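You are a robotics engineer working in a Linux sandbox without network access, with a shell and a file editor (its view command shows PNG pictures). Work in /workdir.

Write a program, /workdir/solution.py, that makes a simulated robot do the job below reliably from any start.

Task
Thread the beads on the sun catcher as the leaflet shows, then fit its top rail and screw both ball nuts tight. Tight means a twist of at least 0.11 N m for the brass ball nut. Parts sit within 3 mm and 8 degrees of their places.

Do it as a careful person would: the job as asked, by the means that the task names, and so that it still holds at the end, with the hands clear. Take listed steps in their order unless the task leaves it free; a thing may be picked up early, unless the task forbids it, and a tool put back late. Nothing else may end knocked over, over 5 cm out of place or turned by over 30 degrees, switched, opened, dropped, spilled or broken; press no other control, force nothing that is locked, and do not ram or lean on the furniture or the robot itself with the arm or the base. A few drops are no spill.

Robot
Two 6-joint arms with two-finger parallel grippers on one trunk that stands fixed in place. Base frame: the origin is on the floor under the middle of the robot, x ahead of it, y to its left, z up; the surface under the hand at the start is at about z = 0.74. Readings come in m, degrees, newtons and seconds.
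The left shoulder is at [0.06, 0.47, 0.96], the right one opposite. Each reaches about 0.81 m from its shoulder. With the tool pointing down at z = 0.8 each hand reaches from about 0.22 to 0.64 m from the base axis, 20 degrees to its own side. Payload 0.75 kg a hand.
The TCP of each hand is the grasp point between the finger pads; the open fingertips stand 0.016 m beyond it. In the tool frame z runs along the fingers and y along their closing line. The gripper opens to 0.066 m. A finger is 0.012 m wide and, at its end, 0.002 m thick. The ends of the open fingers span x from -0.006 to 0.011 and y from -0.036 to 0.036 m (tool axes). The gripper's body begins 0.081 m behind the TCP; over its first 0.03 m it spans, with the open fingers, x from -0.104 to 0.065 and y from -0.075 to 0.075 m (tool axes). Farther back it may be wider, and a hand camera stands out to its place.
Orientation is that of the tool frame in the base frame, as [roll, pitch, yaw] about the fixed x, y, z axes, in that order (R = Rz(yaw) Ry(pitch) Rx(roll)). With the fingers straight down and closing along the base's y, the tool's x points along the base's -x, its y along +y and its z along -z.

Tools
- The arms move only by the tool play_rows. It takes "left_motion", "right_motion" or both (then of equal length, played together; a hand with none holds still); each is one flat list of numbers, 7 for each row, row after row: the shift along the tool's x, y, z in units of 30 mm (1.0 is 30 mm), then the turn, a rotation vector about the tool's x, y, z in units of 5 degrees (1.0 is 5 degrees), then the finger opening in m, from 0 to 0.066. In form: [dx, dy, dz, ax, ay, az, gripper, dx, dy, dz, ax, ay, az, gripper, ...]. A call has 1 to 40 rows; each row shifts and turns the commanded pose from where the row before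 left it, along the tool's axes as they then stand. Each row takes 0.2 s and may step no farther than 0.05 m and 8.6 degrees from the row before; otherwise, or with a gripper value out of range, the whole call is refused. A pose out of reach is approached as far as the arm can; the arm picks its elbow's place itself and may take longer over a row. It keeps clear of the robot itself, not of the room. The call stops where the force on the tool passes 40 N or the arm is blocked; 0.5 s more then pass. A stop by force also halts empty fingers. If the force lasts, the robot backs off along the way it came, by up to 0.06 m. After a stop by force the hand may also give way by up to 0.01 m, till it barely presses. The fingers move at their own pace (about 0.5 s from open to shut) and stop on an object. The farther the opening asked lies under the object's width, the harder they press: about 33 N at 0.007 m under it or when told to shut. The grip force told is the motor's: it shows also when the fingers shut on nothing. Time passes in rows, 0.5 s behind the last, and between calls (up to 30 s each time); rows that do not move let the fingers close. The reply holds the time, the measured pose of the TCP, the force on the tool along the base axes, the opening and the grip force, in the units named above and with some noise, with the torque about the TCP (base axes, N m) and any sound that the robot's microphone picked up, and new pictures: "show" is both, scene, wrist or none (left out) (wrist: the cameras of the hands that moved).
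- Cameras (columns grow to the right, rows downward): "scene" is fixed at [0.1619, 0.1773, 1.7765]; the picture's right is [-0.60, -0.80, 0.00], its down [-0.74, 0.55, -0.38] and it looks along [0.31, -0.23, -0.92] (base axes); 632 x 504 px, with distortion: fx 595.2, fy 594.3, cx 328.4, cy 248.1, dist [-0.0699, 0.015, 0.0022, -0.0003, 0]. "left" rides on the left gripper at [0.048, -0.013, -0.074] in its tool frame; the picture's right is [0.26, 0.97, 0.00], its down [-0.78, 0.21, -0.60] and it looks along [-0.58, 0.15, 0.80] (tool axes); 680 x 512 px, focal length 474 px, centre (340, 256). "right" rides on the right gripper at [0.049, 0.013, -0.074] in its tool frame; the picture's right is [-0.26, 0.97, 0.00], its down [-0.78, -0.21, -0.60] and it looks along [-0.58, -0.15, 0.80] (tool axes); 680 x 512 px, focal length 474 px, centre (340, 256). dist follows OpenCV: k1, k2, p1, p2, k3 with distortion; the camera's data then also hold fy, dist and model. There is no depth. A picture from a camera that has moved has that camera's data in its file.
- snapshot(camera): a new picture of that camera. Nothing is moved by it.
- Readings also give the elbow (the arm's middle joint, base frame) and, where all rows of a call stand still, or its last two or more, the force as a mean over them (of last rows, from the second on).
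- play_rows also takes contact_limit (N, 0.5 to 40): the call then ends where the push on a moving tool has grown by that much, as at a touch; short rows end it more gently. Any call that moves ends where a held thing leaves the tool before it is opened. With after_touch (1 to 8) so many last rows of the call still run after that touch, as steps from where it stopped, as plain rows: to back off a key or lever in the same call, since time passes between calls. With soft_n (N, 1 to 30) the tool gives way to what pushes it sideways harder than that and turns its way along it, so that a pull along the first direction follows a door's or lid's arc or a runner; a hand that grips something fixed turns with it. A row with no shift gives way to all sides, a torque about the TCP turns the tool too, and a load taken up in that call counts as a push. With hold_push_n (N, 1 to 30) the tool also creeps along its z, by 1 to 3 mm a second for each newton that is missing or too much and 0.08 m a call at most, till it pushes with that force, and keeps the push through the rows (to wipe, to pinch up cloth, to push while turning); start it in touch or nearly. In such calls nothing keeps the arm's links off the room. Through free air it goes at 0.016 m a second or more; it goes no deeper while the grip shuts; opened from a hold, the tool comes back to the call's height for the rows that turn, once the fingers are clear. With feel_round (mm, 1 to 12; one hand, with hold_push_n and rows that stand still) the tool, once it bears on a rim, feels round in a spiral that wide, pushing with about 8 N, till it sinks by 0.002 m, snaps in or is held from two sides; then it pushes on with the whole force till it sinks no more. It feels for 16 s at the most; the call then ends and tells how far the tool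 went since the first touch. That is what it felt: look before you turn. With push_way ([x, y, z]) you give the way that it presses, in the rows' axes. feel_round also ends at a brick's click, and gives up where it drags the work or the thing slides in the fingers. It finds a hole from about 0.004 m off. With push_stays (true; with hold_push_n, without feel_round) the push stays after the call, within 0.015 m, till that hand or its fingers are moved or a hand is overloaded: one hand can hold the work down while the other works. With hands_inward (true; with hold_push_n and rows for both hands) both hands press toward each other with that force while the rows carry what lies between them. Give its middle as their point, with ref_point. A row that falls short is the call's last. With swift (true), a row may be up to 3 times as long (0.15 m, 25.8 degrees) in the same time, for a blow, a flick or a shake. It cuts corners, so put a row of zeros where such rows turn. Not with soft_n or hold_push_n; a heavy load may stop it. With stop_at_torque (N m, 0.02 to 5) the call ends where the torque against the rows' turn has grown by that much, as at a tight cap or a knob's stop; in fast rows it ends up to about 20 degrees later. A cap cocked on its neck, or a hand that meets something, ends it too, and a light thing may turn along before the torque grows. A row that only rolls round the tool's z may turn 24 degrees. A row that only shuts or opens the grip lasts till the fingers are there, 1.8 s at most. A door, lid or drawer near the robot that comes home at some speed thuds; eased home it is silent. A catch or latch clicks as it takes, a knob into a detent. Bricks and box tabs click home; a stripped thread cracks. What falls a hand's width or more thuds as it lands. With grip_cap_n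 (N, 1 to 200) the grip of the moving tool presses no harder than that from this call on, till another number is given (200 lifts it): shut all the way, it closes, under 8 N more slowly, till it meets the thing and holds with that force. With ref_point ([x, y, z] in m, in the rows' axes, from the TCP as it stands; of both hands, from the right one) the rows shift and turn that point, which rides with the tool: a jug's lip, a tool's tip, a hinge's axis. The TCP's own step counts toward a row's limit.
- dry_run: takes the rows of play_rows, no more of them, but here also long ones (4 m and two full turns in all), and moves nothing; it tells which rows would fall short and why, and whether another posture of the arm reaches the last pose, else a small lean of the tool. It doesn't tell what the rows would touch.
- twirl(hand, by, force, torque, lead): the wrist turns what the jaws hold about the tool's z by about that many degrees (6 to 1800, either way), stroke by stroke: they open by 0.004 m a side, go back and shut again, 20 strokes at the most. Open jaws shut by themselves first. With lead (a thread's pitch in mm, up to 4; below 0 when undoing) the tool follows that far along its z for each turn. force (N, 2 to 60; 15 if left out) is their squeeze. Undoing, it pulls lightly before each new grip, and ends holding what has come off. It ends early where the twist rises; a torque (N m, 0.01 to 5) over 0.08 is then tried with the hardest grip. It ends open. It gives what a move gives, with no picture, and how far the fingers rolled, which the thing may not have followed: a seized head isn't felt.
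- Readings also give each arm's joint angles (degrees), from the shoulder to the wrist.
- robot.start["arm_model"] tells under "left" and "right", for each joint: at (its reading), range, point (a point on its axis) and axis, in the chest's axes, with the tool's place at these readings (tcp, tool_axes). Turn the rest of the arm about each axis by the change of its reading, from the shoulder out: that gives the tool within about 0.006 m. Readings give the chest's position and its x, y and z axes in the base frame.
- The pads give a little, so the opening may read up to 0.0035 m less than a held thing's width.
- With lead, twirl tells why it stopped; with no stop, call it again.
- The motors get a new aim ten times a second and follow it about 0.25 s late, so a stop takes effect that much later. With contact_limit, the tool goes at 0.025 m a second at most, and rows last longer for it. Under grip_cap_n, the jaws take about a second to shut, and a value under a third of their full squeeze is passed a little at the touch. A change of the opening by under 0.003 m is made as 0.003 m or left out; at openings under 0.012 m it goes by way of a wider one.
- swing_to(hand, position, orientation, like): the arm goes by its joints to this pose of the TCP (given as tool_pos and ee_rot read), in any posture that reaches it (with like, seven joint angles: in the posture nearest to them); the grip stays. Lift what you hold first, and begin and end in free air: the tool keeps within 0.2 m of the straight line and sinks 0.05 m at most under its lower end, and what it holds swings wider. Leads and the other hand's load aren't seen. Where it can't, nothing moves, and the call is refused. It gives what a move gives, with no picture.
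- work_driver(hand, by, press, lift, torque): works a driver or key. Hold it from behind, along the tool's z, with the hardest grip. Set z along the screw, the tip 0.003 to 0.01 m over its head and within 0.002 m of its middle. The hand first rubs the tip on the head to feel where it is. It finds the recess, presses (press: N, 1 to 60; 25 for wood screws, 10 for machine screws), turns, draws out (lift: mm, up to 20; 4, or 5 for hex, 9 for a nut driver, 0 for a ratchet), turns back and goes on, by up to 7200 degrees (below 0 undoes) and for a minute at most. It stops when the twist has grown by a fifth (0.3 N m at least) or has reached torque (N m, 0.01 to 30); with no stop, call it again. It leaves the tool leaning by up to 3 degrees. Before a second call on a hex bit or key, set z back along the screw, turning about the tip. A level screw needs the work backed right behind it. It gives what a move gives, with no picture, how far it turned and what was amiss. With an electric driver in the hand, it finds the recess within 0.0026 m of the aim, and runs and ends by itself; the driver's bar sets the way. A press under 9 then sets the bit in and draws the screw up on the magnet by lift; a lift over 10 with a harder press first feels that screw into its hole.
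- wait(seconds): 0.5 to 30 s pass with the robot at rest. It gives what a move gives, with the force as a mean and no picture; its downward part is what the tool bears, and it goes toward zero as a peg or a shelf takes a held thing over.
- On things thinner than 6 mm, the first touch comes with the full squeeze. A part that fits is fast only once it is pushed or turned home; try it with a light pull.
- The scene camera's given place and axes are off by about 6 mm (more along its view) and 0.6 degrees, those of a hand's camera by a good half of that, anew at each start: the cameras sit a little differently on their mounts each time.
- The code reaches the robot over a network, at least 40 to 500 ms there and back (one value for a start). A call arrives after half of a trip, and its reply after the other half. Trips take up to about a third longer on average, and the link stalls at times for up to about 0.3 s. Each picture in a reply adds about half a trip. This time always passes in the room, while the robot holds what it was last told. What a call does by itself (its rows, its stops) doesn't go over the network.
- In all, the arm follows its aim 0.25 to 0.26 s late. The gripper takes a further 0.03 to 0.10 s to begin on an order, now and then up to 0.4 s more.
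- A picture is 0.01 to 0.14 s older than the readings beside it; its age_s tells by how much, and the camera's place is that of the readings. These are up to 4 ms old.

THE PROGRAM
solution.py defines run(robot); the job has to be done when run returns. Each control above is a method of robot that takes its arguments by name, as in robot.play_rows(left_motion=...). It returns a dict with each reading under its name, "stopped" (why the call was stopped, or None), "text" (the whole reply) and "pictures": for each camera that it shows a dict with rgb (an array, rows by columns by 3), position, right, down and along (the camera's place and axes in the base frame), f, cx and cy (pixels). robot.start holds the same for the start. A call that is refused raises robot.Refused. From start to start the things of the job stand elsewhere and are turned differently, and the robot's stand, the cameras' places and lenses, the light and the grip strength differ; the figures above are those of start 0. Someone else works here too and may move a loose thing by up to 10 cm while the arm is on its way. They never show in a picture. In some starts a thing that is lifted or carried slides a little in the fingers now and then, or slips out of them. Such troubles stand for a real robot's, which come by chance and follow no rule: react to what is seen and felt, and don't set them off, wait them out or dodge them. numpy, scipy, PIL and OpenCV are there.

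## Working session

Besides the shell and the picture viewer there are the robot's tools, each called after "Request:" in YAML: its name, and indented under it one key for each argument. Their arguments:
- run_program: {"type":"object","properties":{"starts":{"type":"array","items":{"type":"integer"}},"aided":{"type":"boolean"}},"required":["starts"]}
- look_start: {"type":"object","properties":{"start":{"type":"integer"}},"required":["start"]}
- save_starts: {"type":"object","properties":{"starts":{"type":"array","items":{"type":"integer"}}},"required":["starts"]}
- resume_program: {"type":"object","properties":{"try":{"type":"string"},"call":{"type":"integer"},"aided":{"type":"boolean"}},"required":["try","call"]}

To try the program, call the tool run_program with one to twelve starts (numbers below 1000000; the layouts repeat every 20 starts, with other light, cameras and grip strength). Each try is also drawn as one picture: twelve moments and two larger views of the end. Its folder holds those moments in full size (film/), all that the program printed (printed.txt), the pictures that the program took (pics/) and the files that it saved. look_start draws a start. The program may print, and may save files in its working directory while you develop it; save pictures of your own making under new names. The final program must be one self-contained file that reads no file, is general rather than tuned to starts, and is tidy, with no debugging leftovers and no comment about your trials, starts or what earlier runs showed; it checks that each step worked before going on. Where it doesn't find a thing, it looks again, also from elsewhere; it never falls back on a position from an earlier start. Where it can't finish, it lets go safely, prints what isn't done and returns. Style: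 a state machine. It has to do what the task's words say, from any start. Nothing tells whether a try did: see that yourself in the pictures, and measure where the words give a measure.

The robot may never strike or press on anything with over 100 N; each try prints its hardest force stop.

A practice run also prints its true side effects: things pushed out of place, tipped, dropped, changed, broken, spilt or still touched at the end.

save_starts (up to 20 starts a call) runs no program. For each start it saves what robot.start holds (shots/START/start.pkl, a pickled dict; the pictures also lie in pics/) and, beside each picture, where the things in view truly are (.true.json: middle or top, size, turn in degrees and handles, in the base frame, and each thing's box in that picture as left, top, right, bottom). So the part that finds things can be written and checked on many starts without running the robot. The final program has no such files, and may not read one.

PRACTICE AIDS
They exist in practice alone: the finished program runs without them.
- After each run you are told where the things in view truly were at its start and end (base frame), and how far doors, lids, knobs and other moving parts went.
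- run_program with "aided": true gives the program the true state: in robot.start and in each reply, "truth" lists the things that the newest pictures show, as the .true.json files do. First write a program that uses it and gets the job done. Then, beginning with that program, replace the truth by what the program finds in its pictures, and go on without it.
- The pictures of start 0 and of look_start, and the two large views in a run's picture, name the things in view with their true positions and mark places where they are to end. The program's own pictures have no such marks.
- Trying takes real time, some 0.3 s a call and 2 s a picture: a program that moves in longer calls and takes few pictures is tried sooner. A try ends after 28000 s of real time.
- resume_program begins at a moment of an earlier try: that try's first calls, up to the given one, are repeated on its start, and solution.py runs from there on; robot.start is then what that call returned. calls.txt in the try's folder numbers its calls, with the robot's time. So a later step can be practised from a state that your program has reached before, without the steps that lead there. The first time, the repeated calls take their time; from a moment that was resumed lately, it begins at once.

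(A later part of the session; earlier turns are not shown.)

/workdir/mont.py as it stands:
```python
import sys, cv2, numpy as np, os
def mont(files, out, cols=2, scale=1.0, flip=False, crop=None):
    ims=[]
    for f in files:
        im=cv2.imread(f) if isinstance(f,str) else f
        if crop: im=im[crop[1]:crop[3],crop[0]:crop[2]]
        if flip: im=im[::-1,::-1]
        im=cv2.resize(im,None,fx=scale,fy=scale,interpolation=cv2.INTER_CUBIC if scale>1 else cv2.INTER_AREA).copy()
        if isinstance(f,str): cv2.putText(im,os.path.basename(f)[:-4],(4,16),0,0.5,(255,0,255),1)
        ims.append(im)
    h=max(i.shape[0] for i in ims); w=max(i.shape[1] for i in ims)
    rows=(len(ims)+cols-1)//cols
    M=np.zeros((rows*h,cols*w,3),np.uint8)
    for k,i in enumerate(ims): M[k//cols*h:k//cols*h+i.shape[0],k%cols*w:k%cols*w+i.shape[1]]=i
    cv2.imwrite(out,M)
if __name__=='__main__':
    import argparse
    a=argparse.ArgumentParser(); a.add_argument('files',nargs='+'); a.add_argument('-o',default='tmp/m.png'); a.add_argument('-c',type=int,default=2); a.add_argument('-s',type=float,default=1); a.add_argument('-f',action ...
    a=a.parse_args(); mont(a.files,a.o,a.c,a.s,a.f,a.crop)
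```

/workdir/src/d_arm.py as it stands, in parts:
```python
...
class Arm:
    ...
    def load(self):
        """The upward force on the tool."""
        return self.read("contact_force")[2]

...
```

View /workdir/tmp/l1.png

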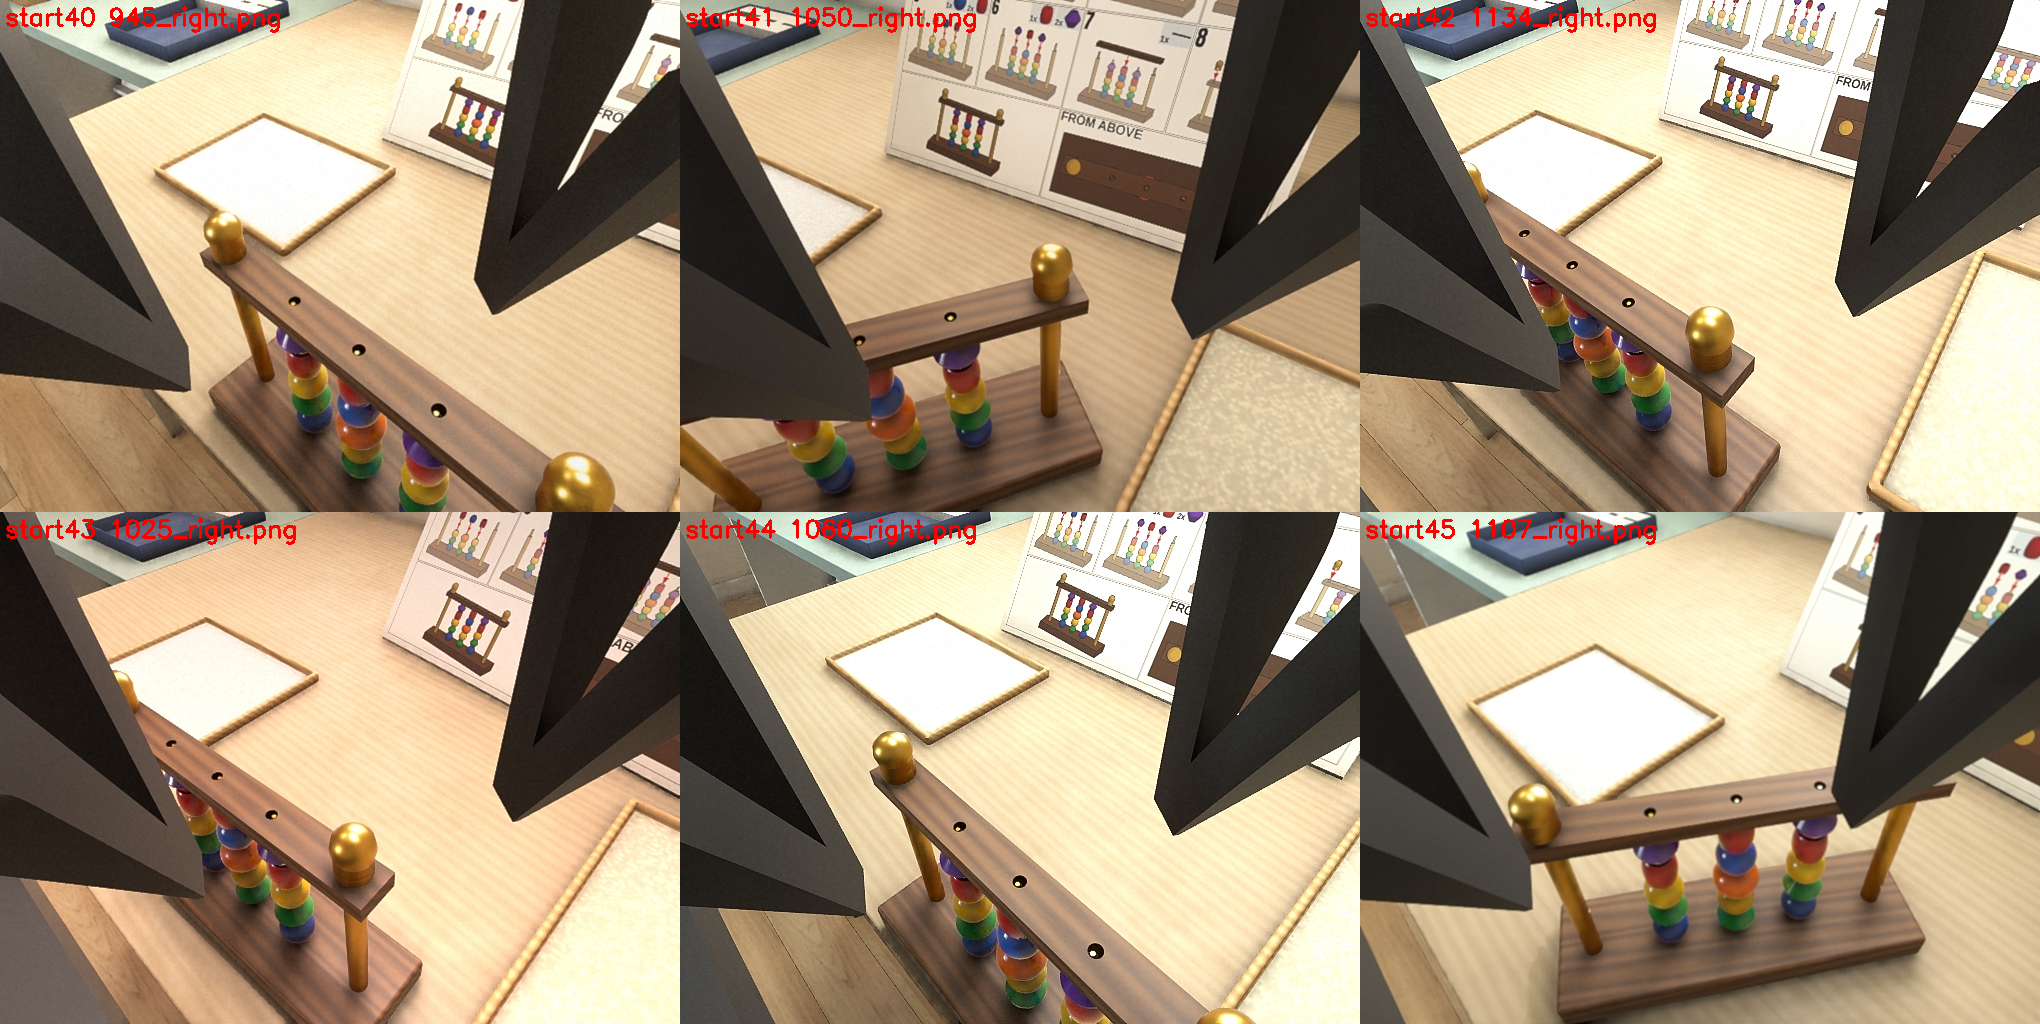

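View /workdir/tmp/l2.png

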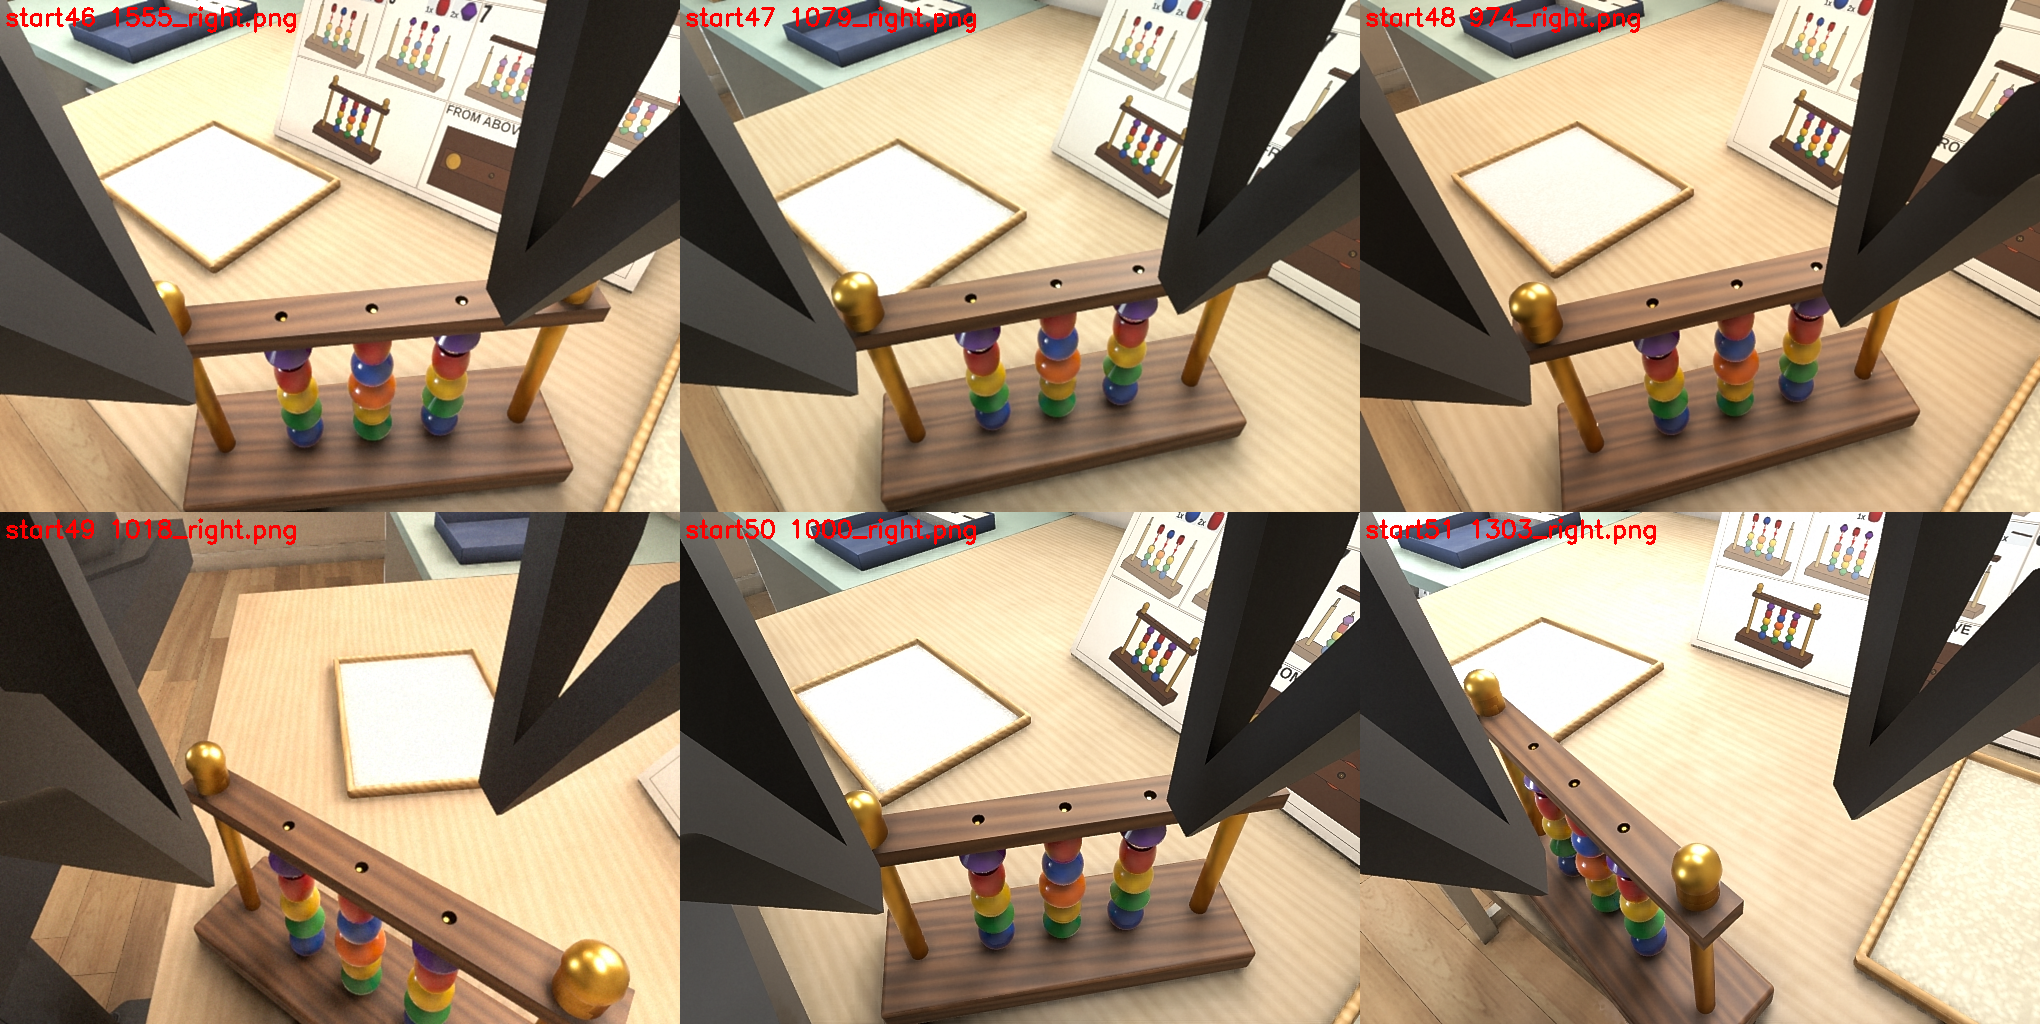

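```bash
cd /workdir && cat runs/033_start51/pics/1303_right.json | head -c 900; echo; python - <<'E'
import glob,os,json
r='runs/033_start51'
ps=sorted(glob.glob(r+'/pics/*.json'),key=lambda p:int(os.path.basename(p).split('_')[0]))
for p in ps[-125:]:
    j=json.load(open(p)); print(os.path.basename(p)[:-5],[round(x,3) for x in j['position']],end=' | ')
E
```

```text
{"position": [0.2455, -0.2337, 1.0383], "right": [-0.6323, 0.7743, -0.0251], "down": [0.5011, 0.4334, 0.7492], "along": [0.5909, 0.4611, -0.662], "f": 473.9, "cx": 340.0, "cy": 256.0, "age_s": 0.043}
724_right [0.525, -0.337, 0.793] | 729_right [0.526, -0.338, 0.797] | 730_right [0.463, -0.281, 0.864] | 737_right [0.409, -0.302, 0.898] | 743_right [0.412, -0.299, 0.861] | 748_right [0.408, -0.302, 0.862] | 749_right [0.332, -0.214, 1.014] | 750_right [0.366, -0.2, 1.012] | 761_right [0.355, -0.216, 0.986] | 764_right [0.355, -0.217, 0.986] | 768_right [0.356, -0.217, 0.978] | 773_right [0.253, -0.24, 1.04] | 774_right [0.499, -0.417, 0.89] | 775_right [0.458, -0.526, 0.811] | 780_right [0.483, -0.493, 0.795] | 785_right [0.484, -0.494, 0.801] | 786_right [0.463, -0.401, 0.865] | 792_right [0.407, -0.409, 0.898] | 796_right [0.41, -0.406, 0.862] | 801_right [0.405, -0.408, 0.863] | 802_right [0.354, -0.038, 1.014] | 803_right [0.376, -0.034, 1.008] | 822_right [0.382, -0.036, 0.985] | 826_right [0.382, -0.036, 0.978] | 831_right [0.271, -0.156, 1.036] | 832_right [0.35, -0.047, 1.017] | 840_right [0.351, -0.043, 0.982] | 841_right [0.402, 0.015, 0.983] | 844_right [0.403, 0.015, 0.982] | 847_right [0.403, 0.015, 0.981] | 854_right [0.321, 0.044, 0.973] | 855_right [0.403, 0.015, 0.981] | 862_right [0.321, 0.044, 0.975] | 863_right [0.403, 0.014, 0.982] | 867_right [0.403, 0.014, 0.98] | 874_right [0.32, 0.045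, 0.971] | 875_right [0.402, 0.015, 0.978] | 878_right [0.401, 0.015, 0.975] | 881_right [0.401, 0.013, 0.977] | 884_right [0.401, 0.015, 0.981] | 887_right [0.401, 0.016, 0.979] | 894_right [0.318, 0.045, 0.968] | 895_right [0.4, 0.016, 0.976] | 898_right [0.4, 0.015, 0.973] | 901_right [0.399, 0.014, 0.975] | 908_right [0.316, 0.045, 0.971] | 909_right [0.398, 0.016, 0.978] | 913_right [0.397, 0.016, 0.974] | 916_right [0.397, 0.017, 0.977] | 919_right [0.395, 0.017, 0.975] | 926_right [0.31, 0.047, 0.969] | 927_right [0.394, 0.019, 0.977] | 930_right [0.392, 0.018, 0.972] | 933_right [0.391, 0.018, 0.974] | 940_right [0.305, 0.048, 0.968] | 941_right [0.387, 0.02, 0.976] | 944_right [0.388, 0.021, 0.978] | 947_right [0.385, 0.022, 0.974] | 955_right [0.299, 0.05, 0.966] | 956_right [0.382, 0.022, 0.975] | 963_right [0.278, 0.014, 0.969] | 965_right [0.339, -0.035, 1.018] | 974_right [0.339, -0.035, 0.975] | 975_right [0.389, 0.024, 0.977] | 978_right [0.389, 0.022, 0.971] | 981_right [0.387, 0.023, 0.972] | 984_right [0.385, 0.023, 0.972] | 987_right [0.386, 0.024, 0.977] | 1023_right [0.369, -0.021, 0.982] | 1024_right [0.385, 0.026, 0.981] | 1027_right [0.384, 0.025, 0.971] | 1030_right [0.384, 0.024, 0.973] | 1063_right [0.367, -0.024, 0.975] | 1064_right [0.383, 0.025, 0.976] | 1067_right [0.383, 0.023, 0.975] | 1097_right [0.274, -0.157, 1.038] | 1098_right [0.378, -0.181, 1.044] | 1099_right [0.215, -0.065, 1.037] | 1104_right [0.218, -0.245, 1.099] | 1105_right [0.334, -0.273, 0.997] | 1106_right [0.149, -0.141, 0.992] | 1107_right [0.258, -0.154, 1.038] | 1108_right [0.24, -0.446, 1.073] | 1109_right [0.33, -0.418, 1.059] | 1110_right [0.444, -0.387, 1.048] | 1111_right [0.423, -0.238, 1.048] | 1112_right [0.305, -0.256, 1.056] | 1113_right [0.21, -0.226, 1.064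] | 1115_left [0.266, 0.351, 1.068] | 1116_left [0.363, 0.39, 1.056] | 1117_left [0.483, 0.366, 1.046] | 1118_left [0.494, 0.229, 1.032] | 1119_left [0.383, 0.183, 1.048] | 1120_left [0.274, 0.102, 1.061] | 1122_right [0.314, -0.214, 1.019] | 1130_right [0.314, -0.212, 0.982] | 1131_right [0.371, -0.16, 0.984] | 1134_right [0.372, -0.161, 0.98] | 1141_right [0.293, -0.121, 0.972] | 1142_right [0.371, -0.16, 0.979] | 1148_right [0.292, -0.121, 0.972] | 1149_right [0.371, -0.161, 0.978] | 1156_right [0.293, -0.121, 0.971] | 1157_right [0.371, -0.16, 0.978] | 1163_right [0.293, -0.121, 0.97] | 1164_right [0.371, -0.16, 0.977] | 1171_right [0.293, -0.121, 0.97] | 1172_right [0.37, -0.16, 0.977] | 1180_right [0.292, -0.122, 0.969] | 1181_right [0.37, -0.161, 0.975] | 1187_right [0.292, -0.122, 0.968] | 1188_right [0.37, -0.161, 0.975] | 1195_right [0.291, -0.123, 0.968] | 1196_right [0.37, -0.162, 0.975] | 1199_right [0.37, -0.162, 0.975] | 1203_right [0.361, -0.194, 0.974] | 1205_right [0.37, -0.163, 0.974] | 1208_right [0.368, -0.165, 0.972] | 1211_right [0.367, -0.163, 0.972] | 1246_right [0.344, -0.207, 0.979] | 1247_right [0.367, -0.162, 0.979] | 1250_right [0.365, -0.164, 0.975] | 1283_right [0.342, -0.207, 0.976] | 1284_right [0.364, -0.163, 0.976] | 1303_right [0.245, -0.234, 1.038] | 
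```

```bash
cd /workdir && cat > tmp/pm.py <<'E'
import glob,os,sys,cv2,numpy as np
r=sys.argv[1]; cols=int(sys.argv[2]); sc=float(sys.argv[3])
tiles=[]
for n in sys.argv[4:]:
    p=glob.glob(f'runs/{r}/pics/{int(n):03d}_*.png')[0]
    im=cv2.resize(cv2.imread(p)[::-1,::-1],None,fx=sc,fy=sc,interpolation=cv2.INTER_AREA)
    cv2.putText(im,os.path.basename(p)[:-4],(5,20),0,0.6,(0,0,255),2)
    tiles.append(im)
while len(tiles)%cols: tiles.append(tiles[0]*0)
cv2.imwrite('tmp/a.png',np.vstack([np.hstack(tiles[i:i+cols]) for i in range(0,len(tiles),cols)]))
E
rm -f tmp/a.png; python tmp/pm.py 033_start51 3 1 841 955 956 963 987 1067 1097 1098 1107
```

```text
(no output)
```

View /workdir/tmp/a.png

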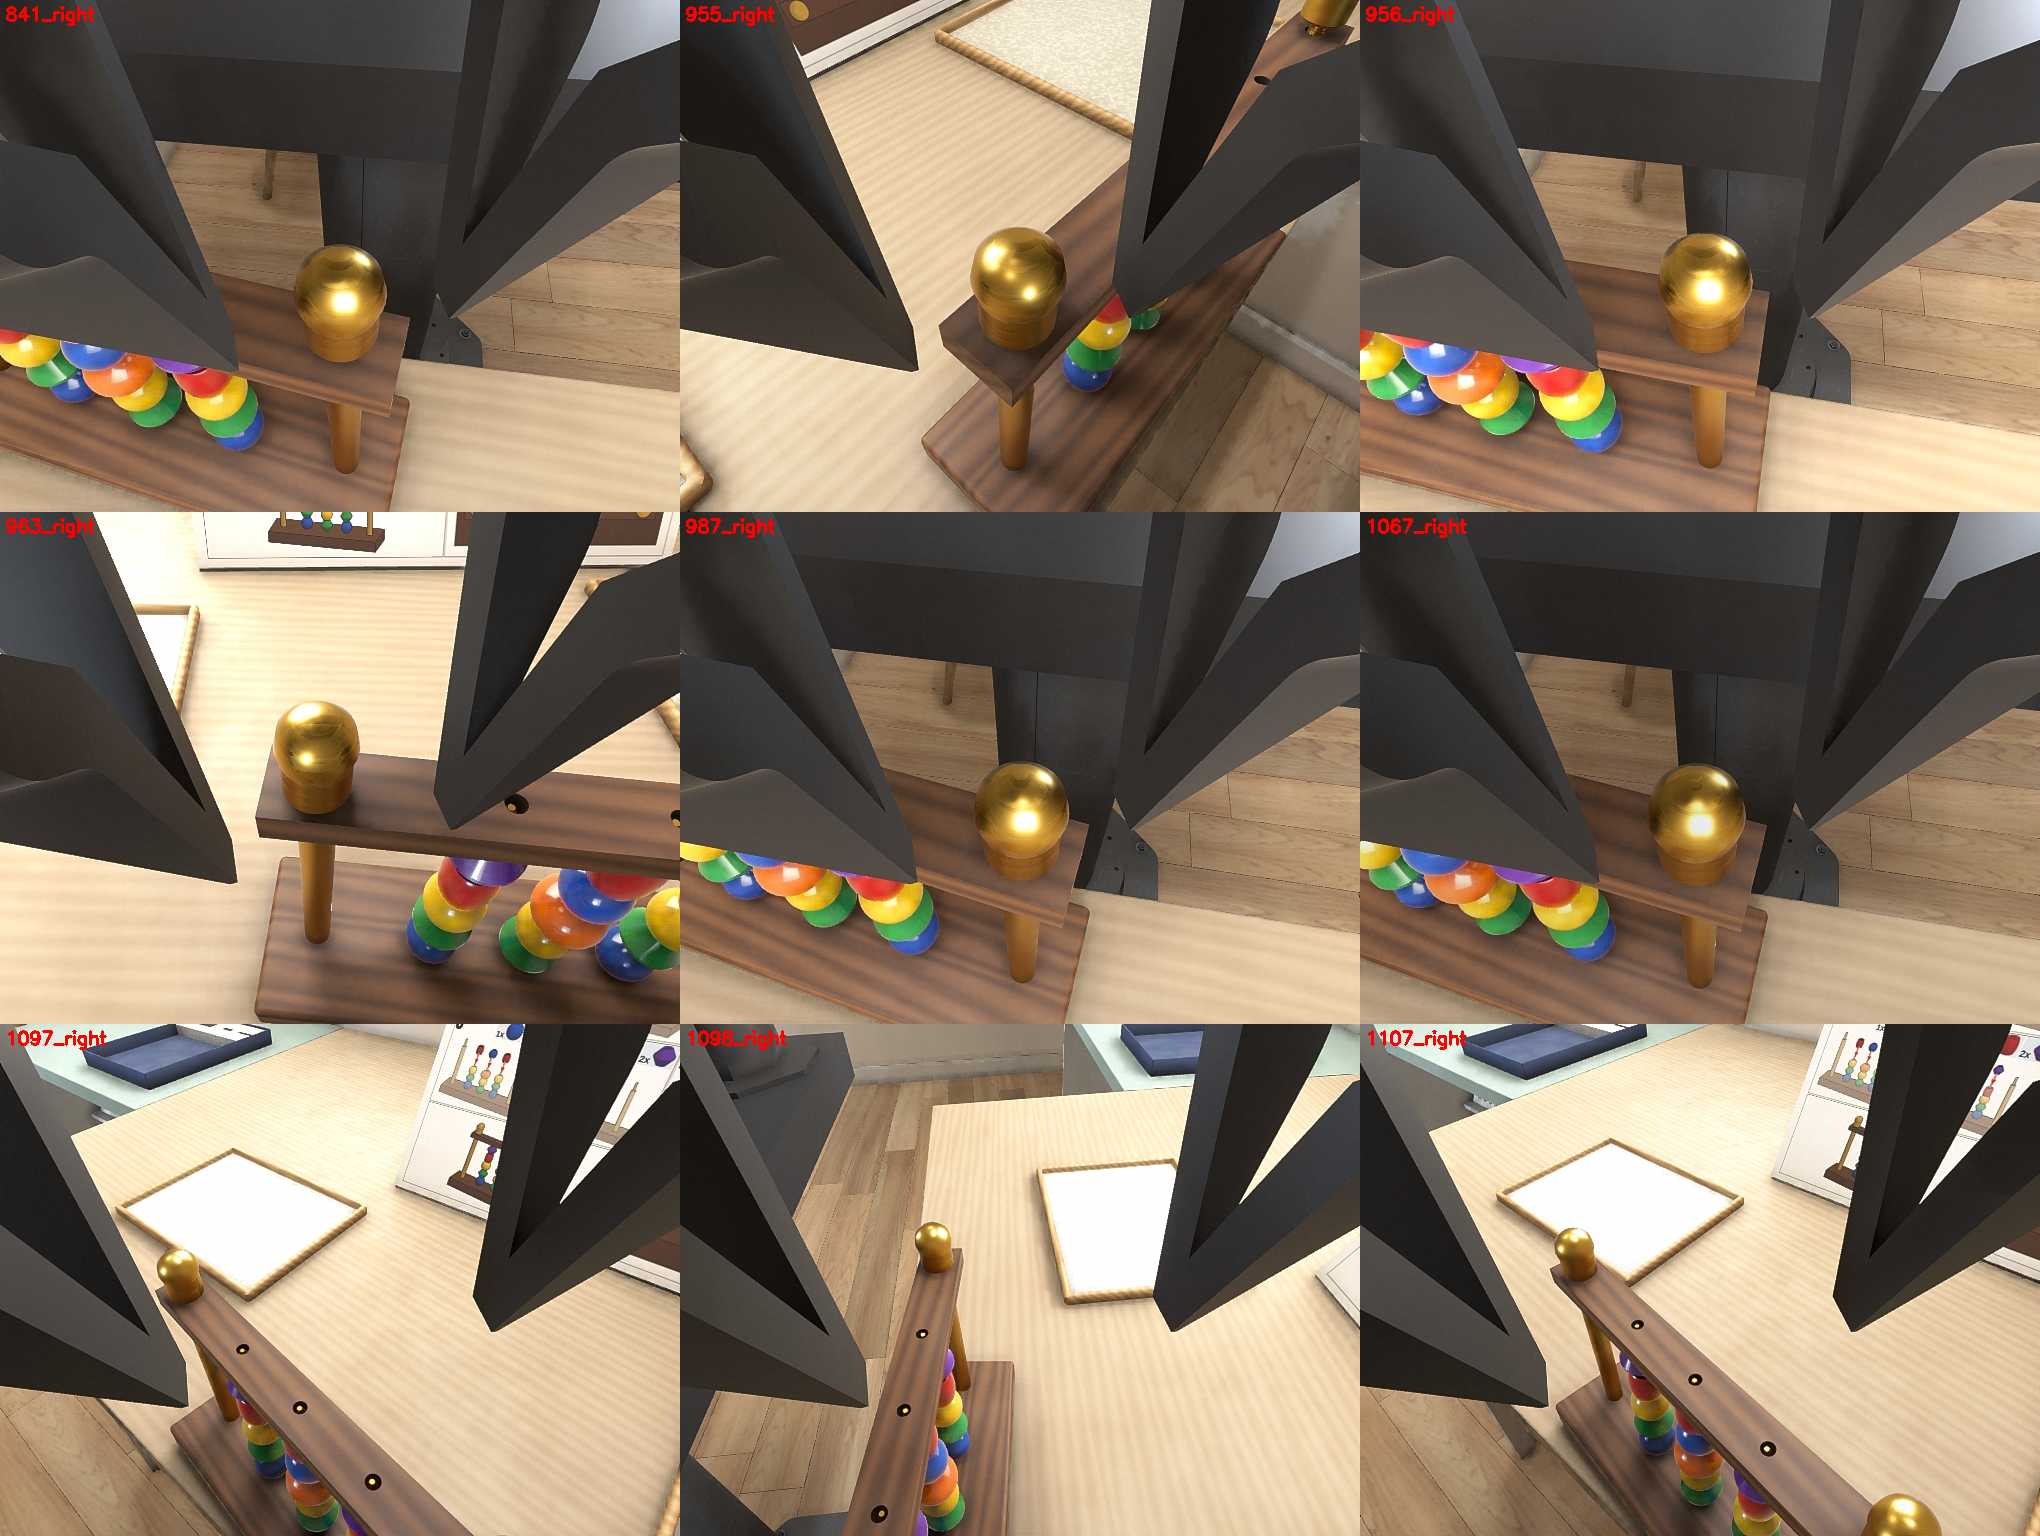

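```bash
cd /workdir && python - <<'E'
import glob,os,json
r='runs/033_start46'
ps=sorted(glob.glob(r+'/pics/*.json'),key=lambda p:int(os.path.basename(p).split('_')[0]))
for p in ps:
    n=int(os.path.basename(p).split('_')[0])
    j=json.load(open(p))
    if 700<n<1150 and j['position'][2]<0.93: print(os.path.basename(p)[:-5],[round(x,2) for x in j['position']],end=' | ')
E
```

```text
733_left [0.55, 0.08, 0.89] | 734_left [0.47, 0.12, 0.84] | 741_left [0.49, 0.1, 0.82] | 747_left [0.48, 0.1, 0.81] | 748_left [0.4, 0.13, 0.81] | 755_left [0.39, 0.19, 0.89] | 756_left [0.31, 0.31, 0.83] | 759_left [0.32, 0.28, 0.81] | 763_left [0.32, 0.28, 0.81] | 768_left [0.32, 0.28, 0.82] | 769_left [0.34, 0.21, 0.86] | 777_left [0.39, 0.19, 0.9] | 782_left [0.36, 0.2, 0.87] | 787_left [0.36, 0.2, 0.87] | 811_right [0.6, -0.35, 0.9] | 819_right [0.6, -0.35, 0.85] | 823_right [0.59, -0.35, 0.86] | 849_right [0.57, -0.36, 0.9] | 853_right [0.56, -0.36, 0.85] | 857_right [0.57, -0.35, 0.85] | 862_right [0.56, -0.36, 0.86] | 884_right [0.58, -0.27, 0.9] | 889_right [0.58, -0.26, 0.85] | 893_right [0.58, -0.27, 0.85] | 916_right [0.57, -0.4, 0.87] | 922_right [0.56, -0.39, 0.83] | 926_right [0.56, -0.39, 0.83] | 930_right [0.56, -0.39, 0.84] | 953_right [0.54, -0.3, 0.91] | 957_right [0.54, -0.32, 0.87] | 961_right [0.53, -0.32, 0.87] | 984_right [0.56, -0.22, 0.87] | 988_right [0.56, -0.24, 0.83] | 992_right [0.56, -0.24, 0.84] | 1125_right [0.47, -0.35, 0.89] | 1126_right [0.46, -0.43, 0.89] | 1130_right [0.47, -0.4, 0.87] | 1135_right [0.47, -0.4, 0.87] | 1136_right [0.39, -0.42, 0.83] | 1137_right [0.38, -0.42, 0.8] | 1144_right [0.4, -0.36, 0.9] | 1149_right [0.4, -0.36, 0.86] | 
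```

```bash
cd /workdir && rm -f tmp/a.png; python tmp/pm.py 033_start46 4 0.72 811 819 823 849 857 862 884 889 893 916 926 930 953 957 961 984 988 992
```

```text
(no output)
```

View /workdir/tmp/a.png

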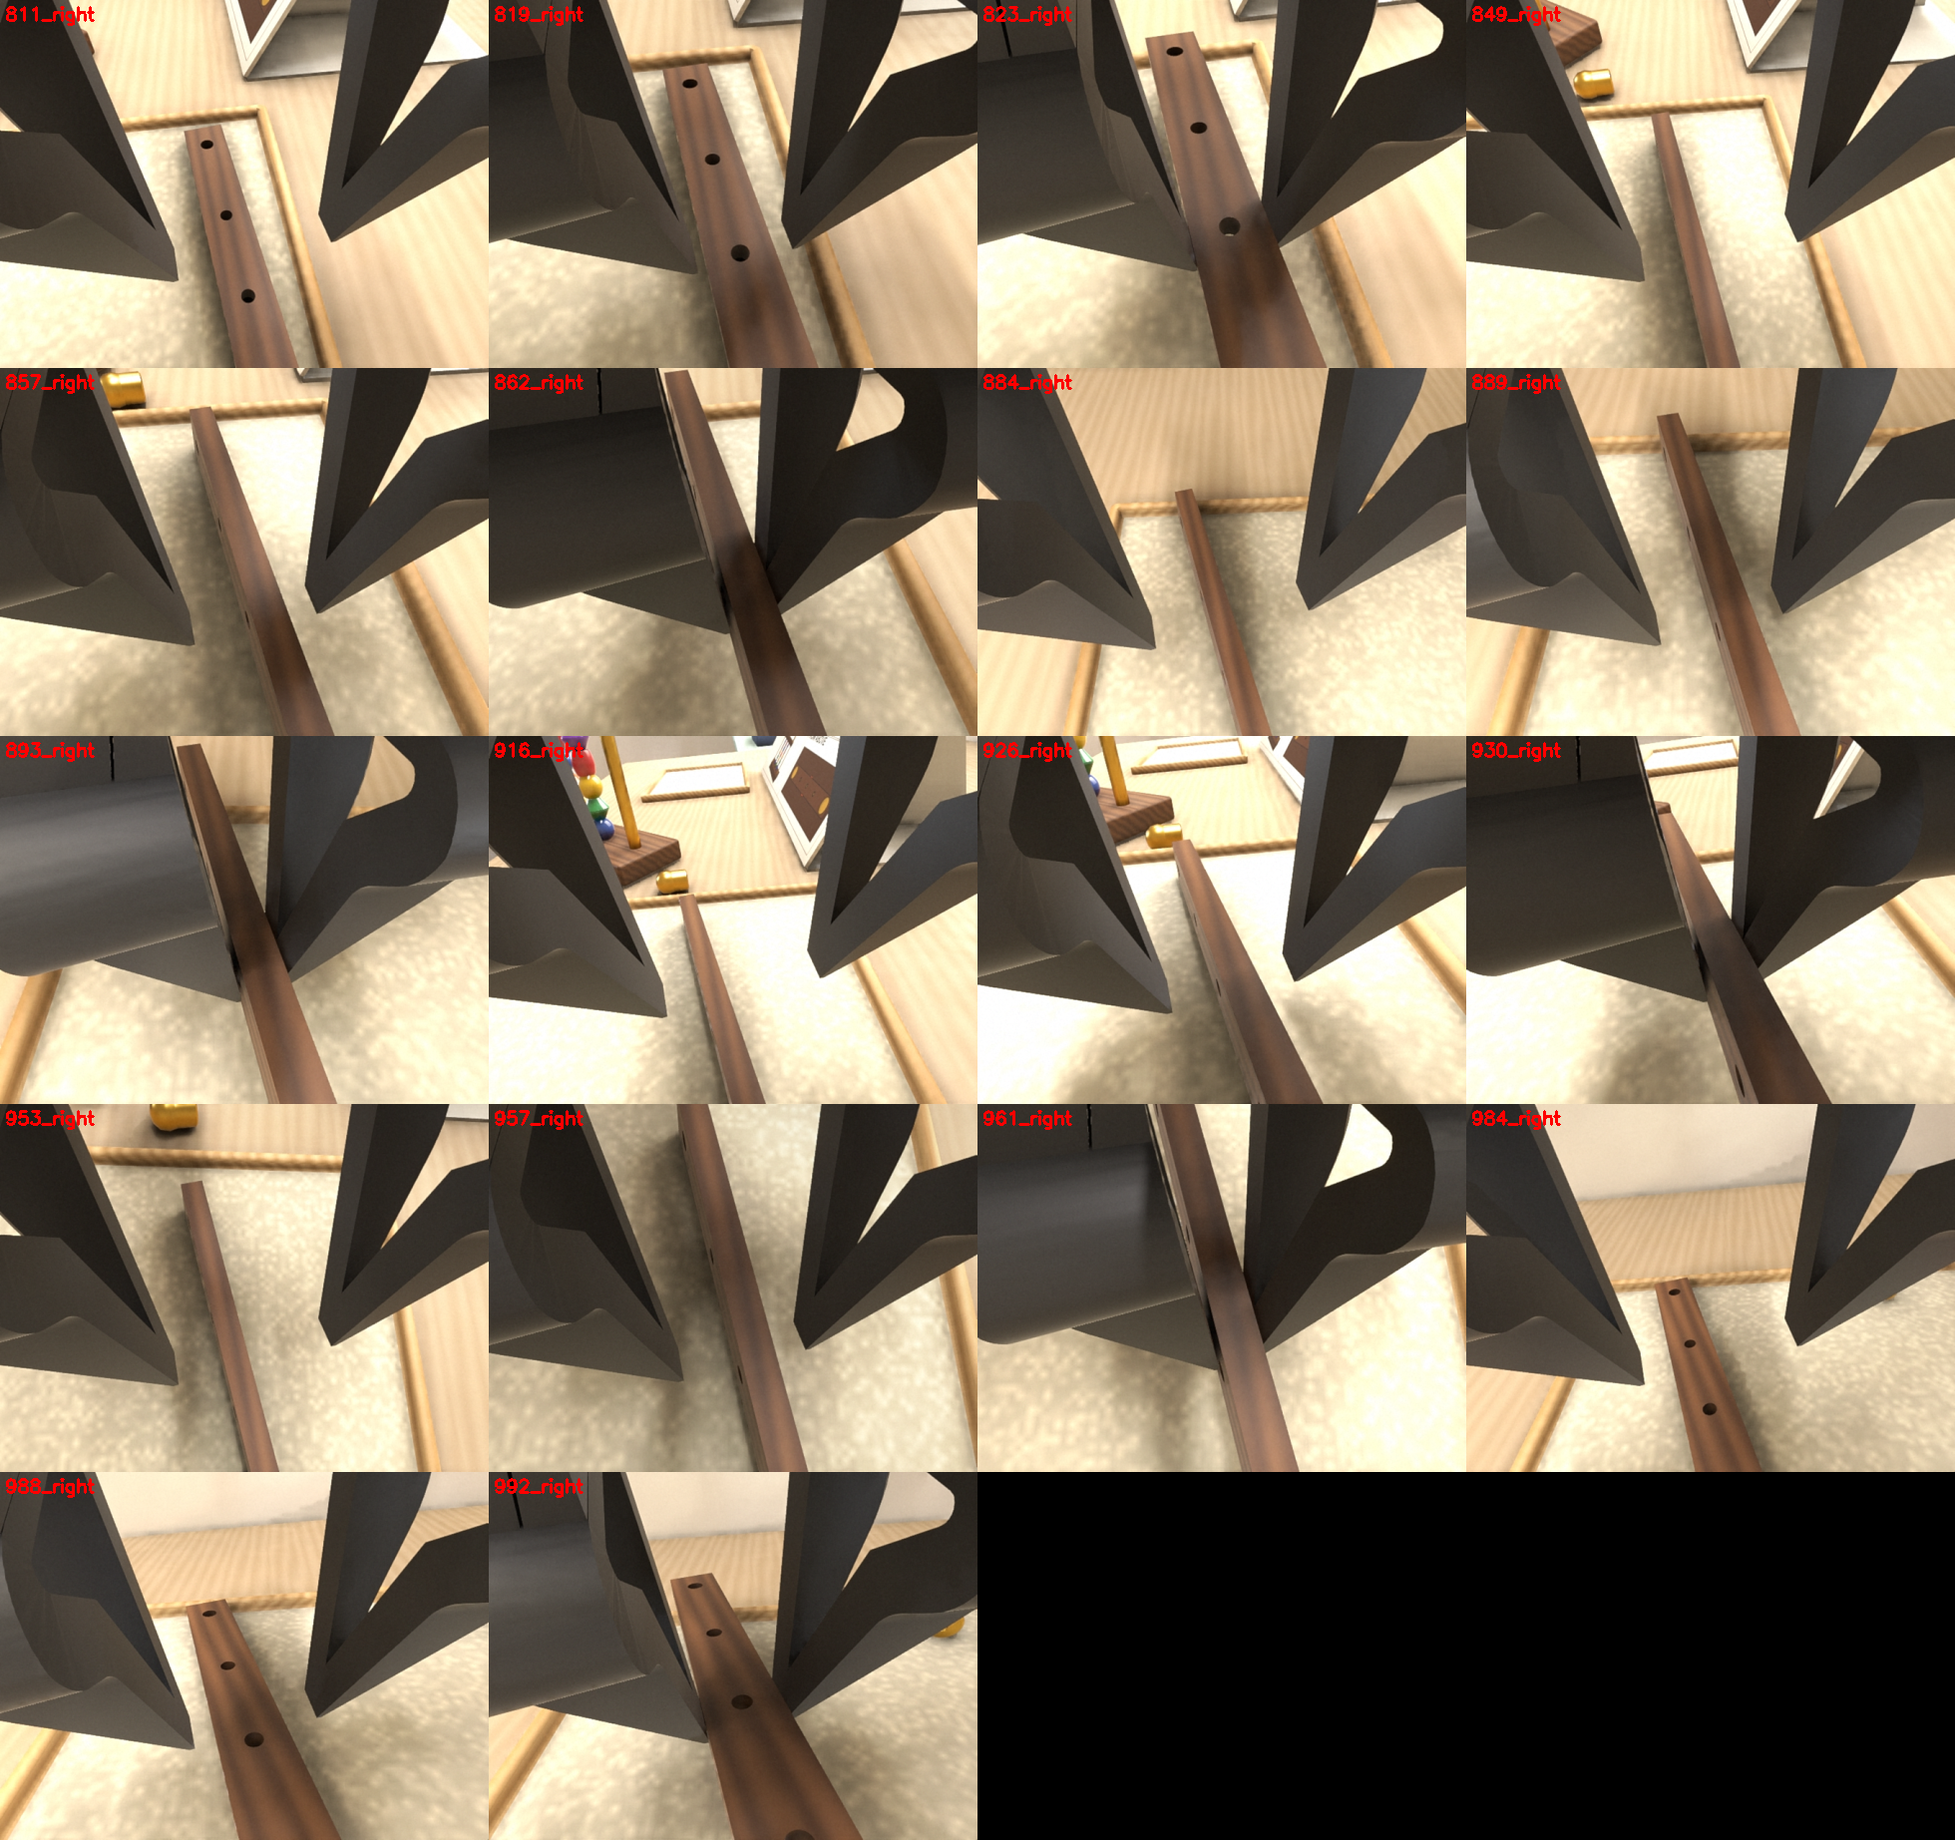

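```bash
cd /workdir && cat lib.py | head -60; cat e7.py e8.py; cat > t35.py <<'E'
import glob,pickle,numpy as np
np.set_printoptions(precision=3,suppress=True)
for r in sorted(glob.glob('runs/02[2-7]*')+glob.glob('runs/032*')):
    try: log=pickle.load(open(r+'/log.pkl','rb'))
    except Exception as e: continue
    last=None
    for i,e in enumerate(log):
        for tag,what,data in e['notes']:
            if tag=='grasp': last=(i,what[0])
        s=e['reply'].get('stopped')
        if s and 'left the tool' in s and last:
            side='left' if 'left hand' in s else 'right'
            p=np.array(e['reply'][side+'_tool_pos']); p0=np.array(log[last[0]]['reply'][side+'_tool_pos'])
            print(r[5:],i,last[1],'from',p0,'by',p-p0,'dt',round(e['reply']['clock']-log[last[0]]['reply']['clock'],1),e['stack'][-6:-3])
E
python t35.py
```

```text
import glob, pickle, os, sys, time
for _f in sorted(glob.glob('/workdir/src/[a-z]_*.py')): exec(compile(open(_f).read(), _f, 'exec'))
from mont import mont
VERBOSE=[False]
def note(tag,*what,**data):
    if VERBOSE[0]: print(tag,*what)
np.set_printoptions(suppress=True, linewidth=200, precision=2)
class FakeRobot:
    Refused = KeyError
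    def __init__(self, start): self.start = start
def overlay(view, items, scale=2, crop=None):
    im = cv2.resize(view.rgb[..., ::-1], None, fx=scale, fy=scale, interpolation=cv2.INTER_CUBIC).copy()
    bl = cv2.resize(view.blocked, None, fx=scale, fy=scale, interpolation=cv2.INTER_NEAREST)
    cv2.drawContours(im, cv2.findContours(bl, cv2.RETR_LIST, cv2.CHAIN_APPROX_NONE)[0], -1, (0, 0, 200), 1)
    for shape, pose in items:
        o = outline_of(view, shape, pose, 4)
        if not len(o.piece): continue
        e, w = find_edges(view, shape, o, 2.5)
        for u, ee, ww in zip(o.pixels, e, w):
            cv2.circle(im, tuple(int(v) for v in ((u + .5) * scale - .5) * 4), 5, (0, 255, 0) if ww > 0 and length(u - ee) < 1.3 else (255, 0, 255), -1, cv2.LINE_AA, 2)
    if crop is not None:
        (x, y), r = crop; x = int(np.clip(x, r, 680 - r)); y = int(np.clip(y, r, 512 - r))
        im = im[(y - r) * scale:(y + r) * scale, (x - r) * scale:(x + r) * scale]
    return im[::-1, ::-1]
class Run:
    def __init__(self, name):
        self.dir = sorted(glob.glob(f'/workdir/runs/{name}'))[-1]
        self.log = pickle.load(open(self.dir + '/log.pkl', 'rb'))
        self.link = Link(FakeRobot(self.log[0].get('first', self.log[0]['reply'])))
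        self.arms = [Arm(self.link, 'left'), Arm(self.link, 'right')]
        self.cal = Calibration(self.arms)
    def at(self, i, state=None):
        self.link.reply = r = self.log[i]['reply']
        st = self.log[i if state is None else state].get('state')
        if st:
            for a in self.arms: a.errors = st['errors'][a.side]
            self.cal.place = st['place']
        return r
    def view(self, i, state=None, side=None):
        r = dict(self.at(i, state)); side = side or [k for k in r['pictures'] if k != 'scene'][0]
        r['pictures'] = {side: dict(r['pictures'][side], rgb=cv2.imread(self.file(i, side))[..., ::-1])}
        self.link.reply = r
        return self.arms[side == 'right'].look()
    def file(self, i, side):
        return sorted(glob.glob(f'{self.dir}/pics/*_{side}.png'), key=lambda f: int(os.path.basename(f).split('_')[0]))[sum(side in e['reply']['pictures'] for e in self.log[:i])]
    def noted(self, tag):
        return [(i, n[1], n[2]) for i, e in enumerate(self.log) for n in e['notes'] if n[0] == tag]
def unplain(x): return Pose(x[1], x[2])
def joint_log(R, arm):
    """per call: (index, commanded joints, measured joints)"""
    out = []; R.at(0); cmd = arm.reading
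    for i, e in enumerate(R.log):
        R.at(i)
        if e['control'] == 'swing_to' and e['args']['hand'] == arm.side:
            cmd = Pose(np.array(e['args']['position']), Rotation.from_euler('xyz', e['args']['orientation'], True).as_matrix())
        elif e['args'].get(arm.side + '_motion'):
            for row in np.reshape(e['args'][arm.side + '_motion'], (-1, 7)):
                cmd = Pose(cmd.out(row[:3] * .03), cmd.R @ turn(row[3:6] * 5))
            if e['reply']['stopped']: cmd = arm.reading
        else: continue
_thread, _tick, DROPPED = Job.thread, Job.tick_off, []
def thread(self):
    if DROPPED: return _thread(self)
    DROPPED.append(self.step)
    x, y = map(float, FLAGS["drop"].split(","))
    point = self.room.frame.out([x * MM, y * MM, 0.165])
    self.travel(self.grip.at(point), rest=0)
    self.arm.hover(self.grip.at(point).p, 2 * MM)
    self.let_go(0.02)
    raise Trouble("dropped for a test")
def tick_off(self):
    _tick(self)
    if not self.lost and sum(len(s) for s in self.todo[:-3]) <= int(FLAGS["left"]): self.todo = [[]]
Job.thread, Job.tick_off = thread, tick_off
_fit, _tick, DROPPED = Job.fit_rail, Job.tick_off, []
def fit_rail(self):
    if DROPPED: return _fit(self)
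    DROPPED.append(self.step)
    arm = self.arm
    a, b = arm.above(arm.tool), arm.above(self.grip.at(self.room.frame.p))
    q = arm.way(a, b, 0.005); q = q[int(float(FLAGS["share"]) * len(q))]
    self.travel(arm.tool_at(q), rest=0)
    self.let_go(0.02)
    raise Trouble("dropped for a test")
def tick_off(self):
    _tick(self)
    if self.step.kind == "rail": self.todo = [[]]
Job.fit_rail, Job.tick_off = fit_rail, tick_off
023_start0 935 nut from [ 0.46  -0.341  0.767] by [-0.102  0.327  0.133] dt 563.2 ['run', 'run', 'work']
023_start2 807 nut from [ 0.32  -0.401  0.759] by [-0.005 -0.002  0.163] dt 5.6 ['regrasp', 'put_down', 'travel']
023_start2 980 nut from [ 0.446 -0.415  0.767] by [-0.007 -0.001  0.024] dt 3.6 ['run', 'work', 'fetch']
023_start5 1075 nut from [ 0.408 -0.298  0.766] by [-0.129  0.283  0.13 ] dt 682.7 ['run', 'run', 'work']
023_start5 1131 nut from [ 0.408 -0.298  0.766] by [-0.131  0.284  0.132] dt 758.0 ['run', 'run', 'work']
023_start5 1185 nut from [ 0.408 -0.298  0.766] by [-0.138  0.284  0.128] dt 826.6 ['run', 'run', 'work']
025_start2 313 green bead from [0.405 0.248 0.769] by [-0.005  0.001  0.168] dt 5.7 ['regrasp', 'put_down', 'travel']
025_start6 592 nut from [ 0.448 -0.366  0.767] by [-0.01  -0.007  0.166] dt 5.1 ['slip_on', 'look_beside', 'travel']
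025_start6 629 nut from [ 0.422 -0.36   0.767] by [-0.001 -0.001  0.027] dt 3.6 ['run', 'work', 'regrasp']
026_start10 244 green bead from [0.408 0.24  0.763] by [-0.006  0.004  0.123] dt 4.6 ['slip_on', 'look_beside', 'travel']
026_start10 480 purple bead from [ 0.392 -0.392  0.763] by [-0.006 -0.004  0.118] dt 4.5 ['slip_on', 'look_beside', 'travel']
026_start10 635 nut from [ 0.403 -0.342  0.764] by [0.002 0.002 0.03 ] dt 4.0 ['run', 'work', 'regrasp']
027_start17 634 nut from [ 0.444 -0.209  0.758] by [-0.034 -0.088  0.051] dt 10.4 ['regrasp', 'put_down', 'travel']
027_start19 419 red bead from [ 0.401 -0.407  0.762] by [-0.055  0.178  0.181] dt 8.1 ['slip_on', 'look_beside', 'travel']
027_start19 529 purple bead from [ 0.382 -0.489  0.762] by [-0.086  0.302  0.181] dt 8.8 ['slip_on', 'look_beside', 'travel']
027_start19 795 nut from [ 0.335 -0.496  0.76 ] by [-0.003 -0.001  0.178] dt 6.1 ['regrasp', 'put_down', 'travel']
032_start20 1021 nut from [ 0.458 -0.344  0.767] by [-0.098  0.331  0.125] dt 554.3 ['run', 'run', 'work']
032_start24 508 red bead from [ 0.399 -0.297  0.763] by [-0.012  0.02   0.176] dt 6.0 ['slip_on', 'look_beside', 'travel']
032_start26 846 nut from [ 0.353 -0.217  0.755] by [ 0.    -0.005  0.158] dt 5.1 ['regrasp', 'put_down', 'travel']
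032_start28 783 nut from [ 0.401 -0.247  0.764] by [-0.004 -0.002  0.168] dt 6.0 ['regrasp', 'put_down', 'travel']
```

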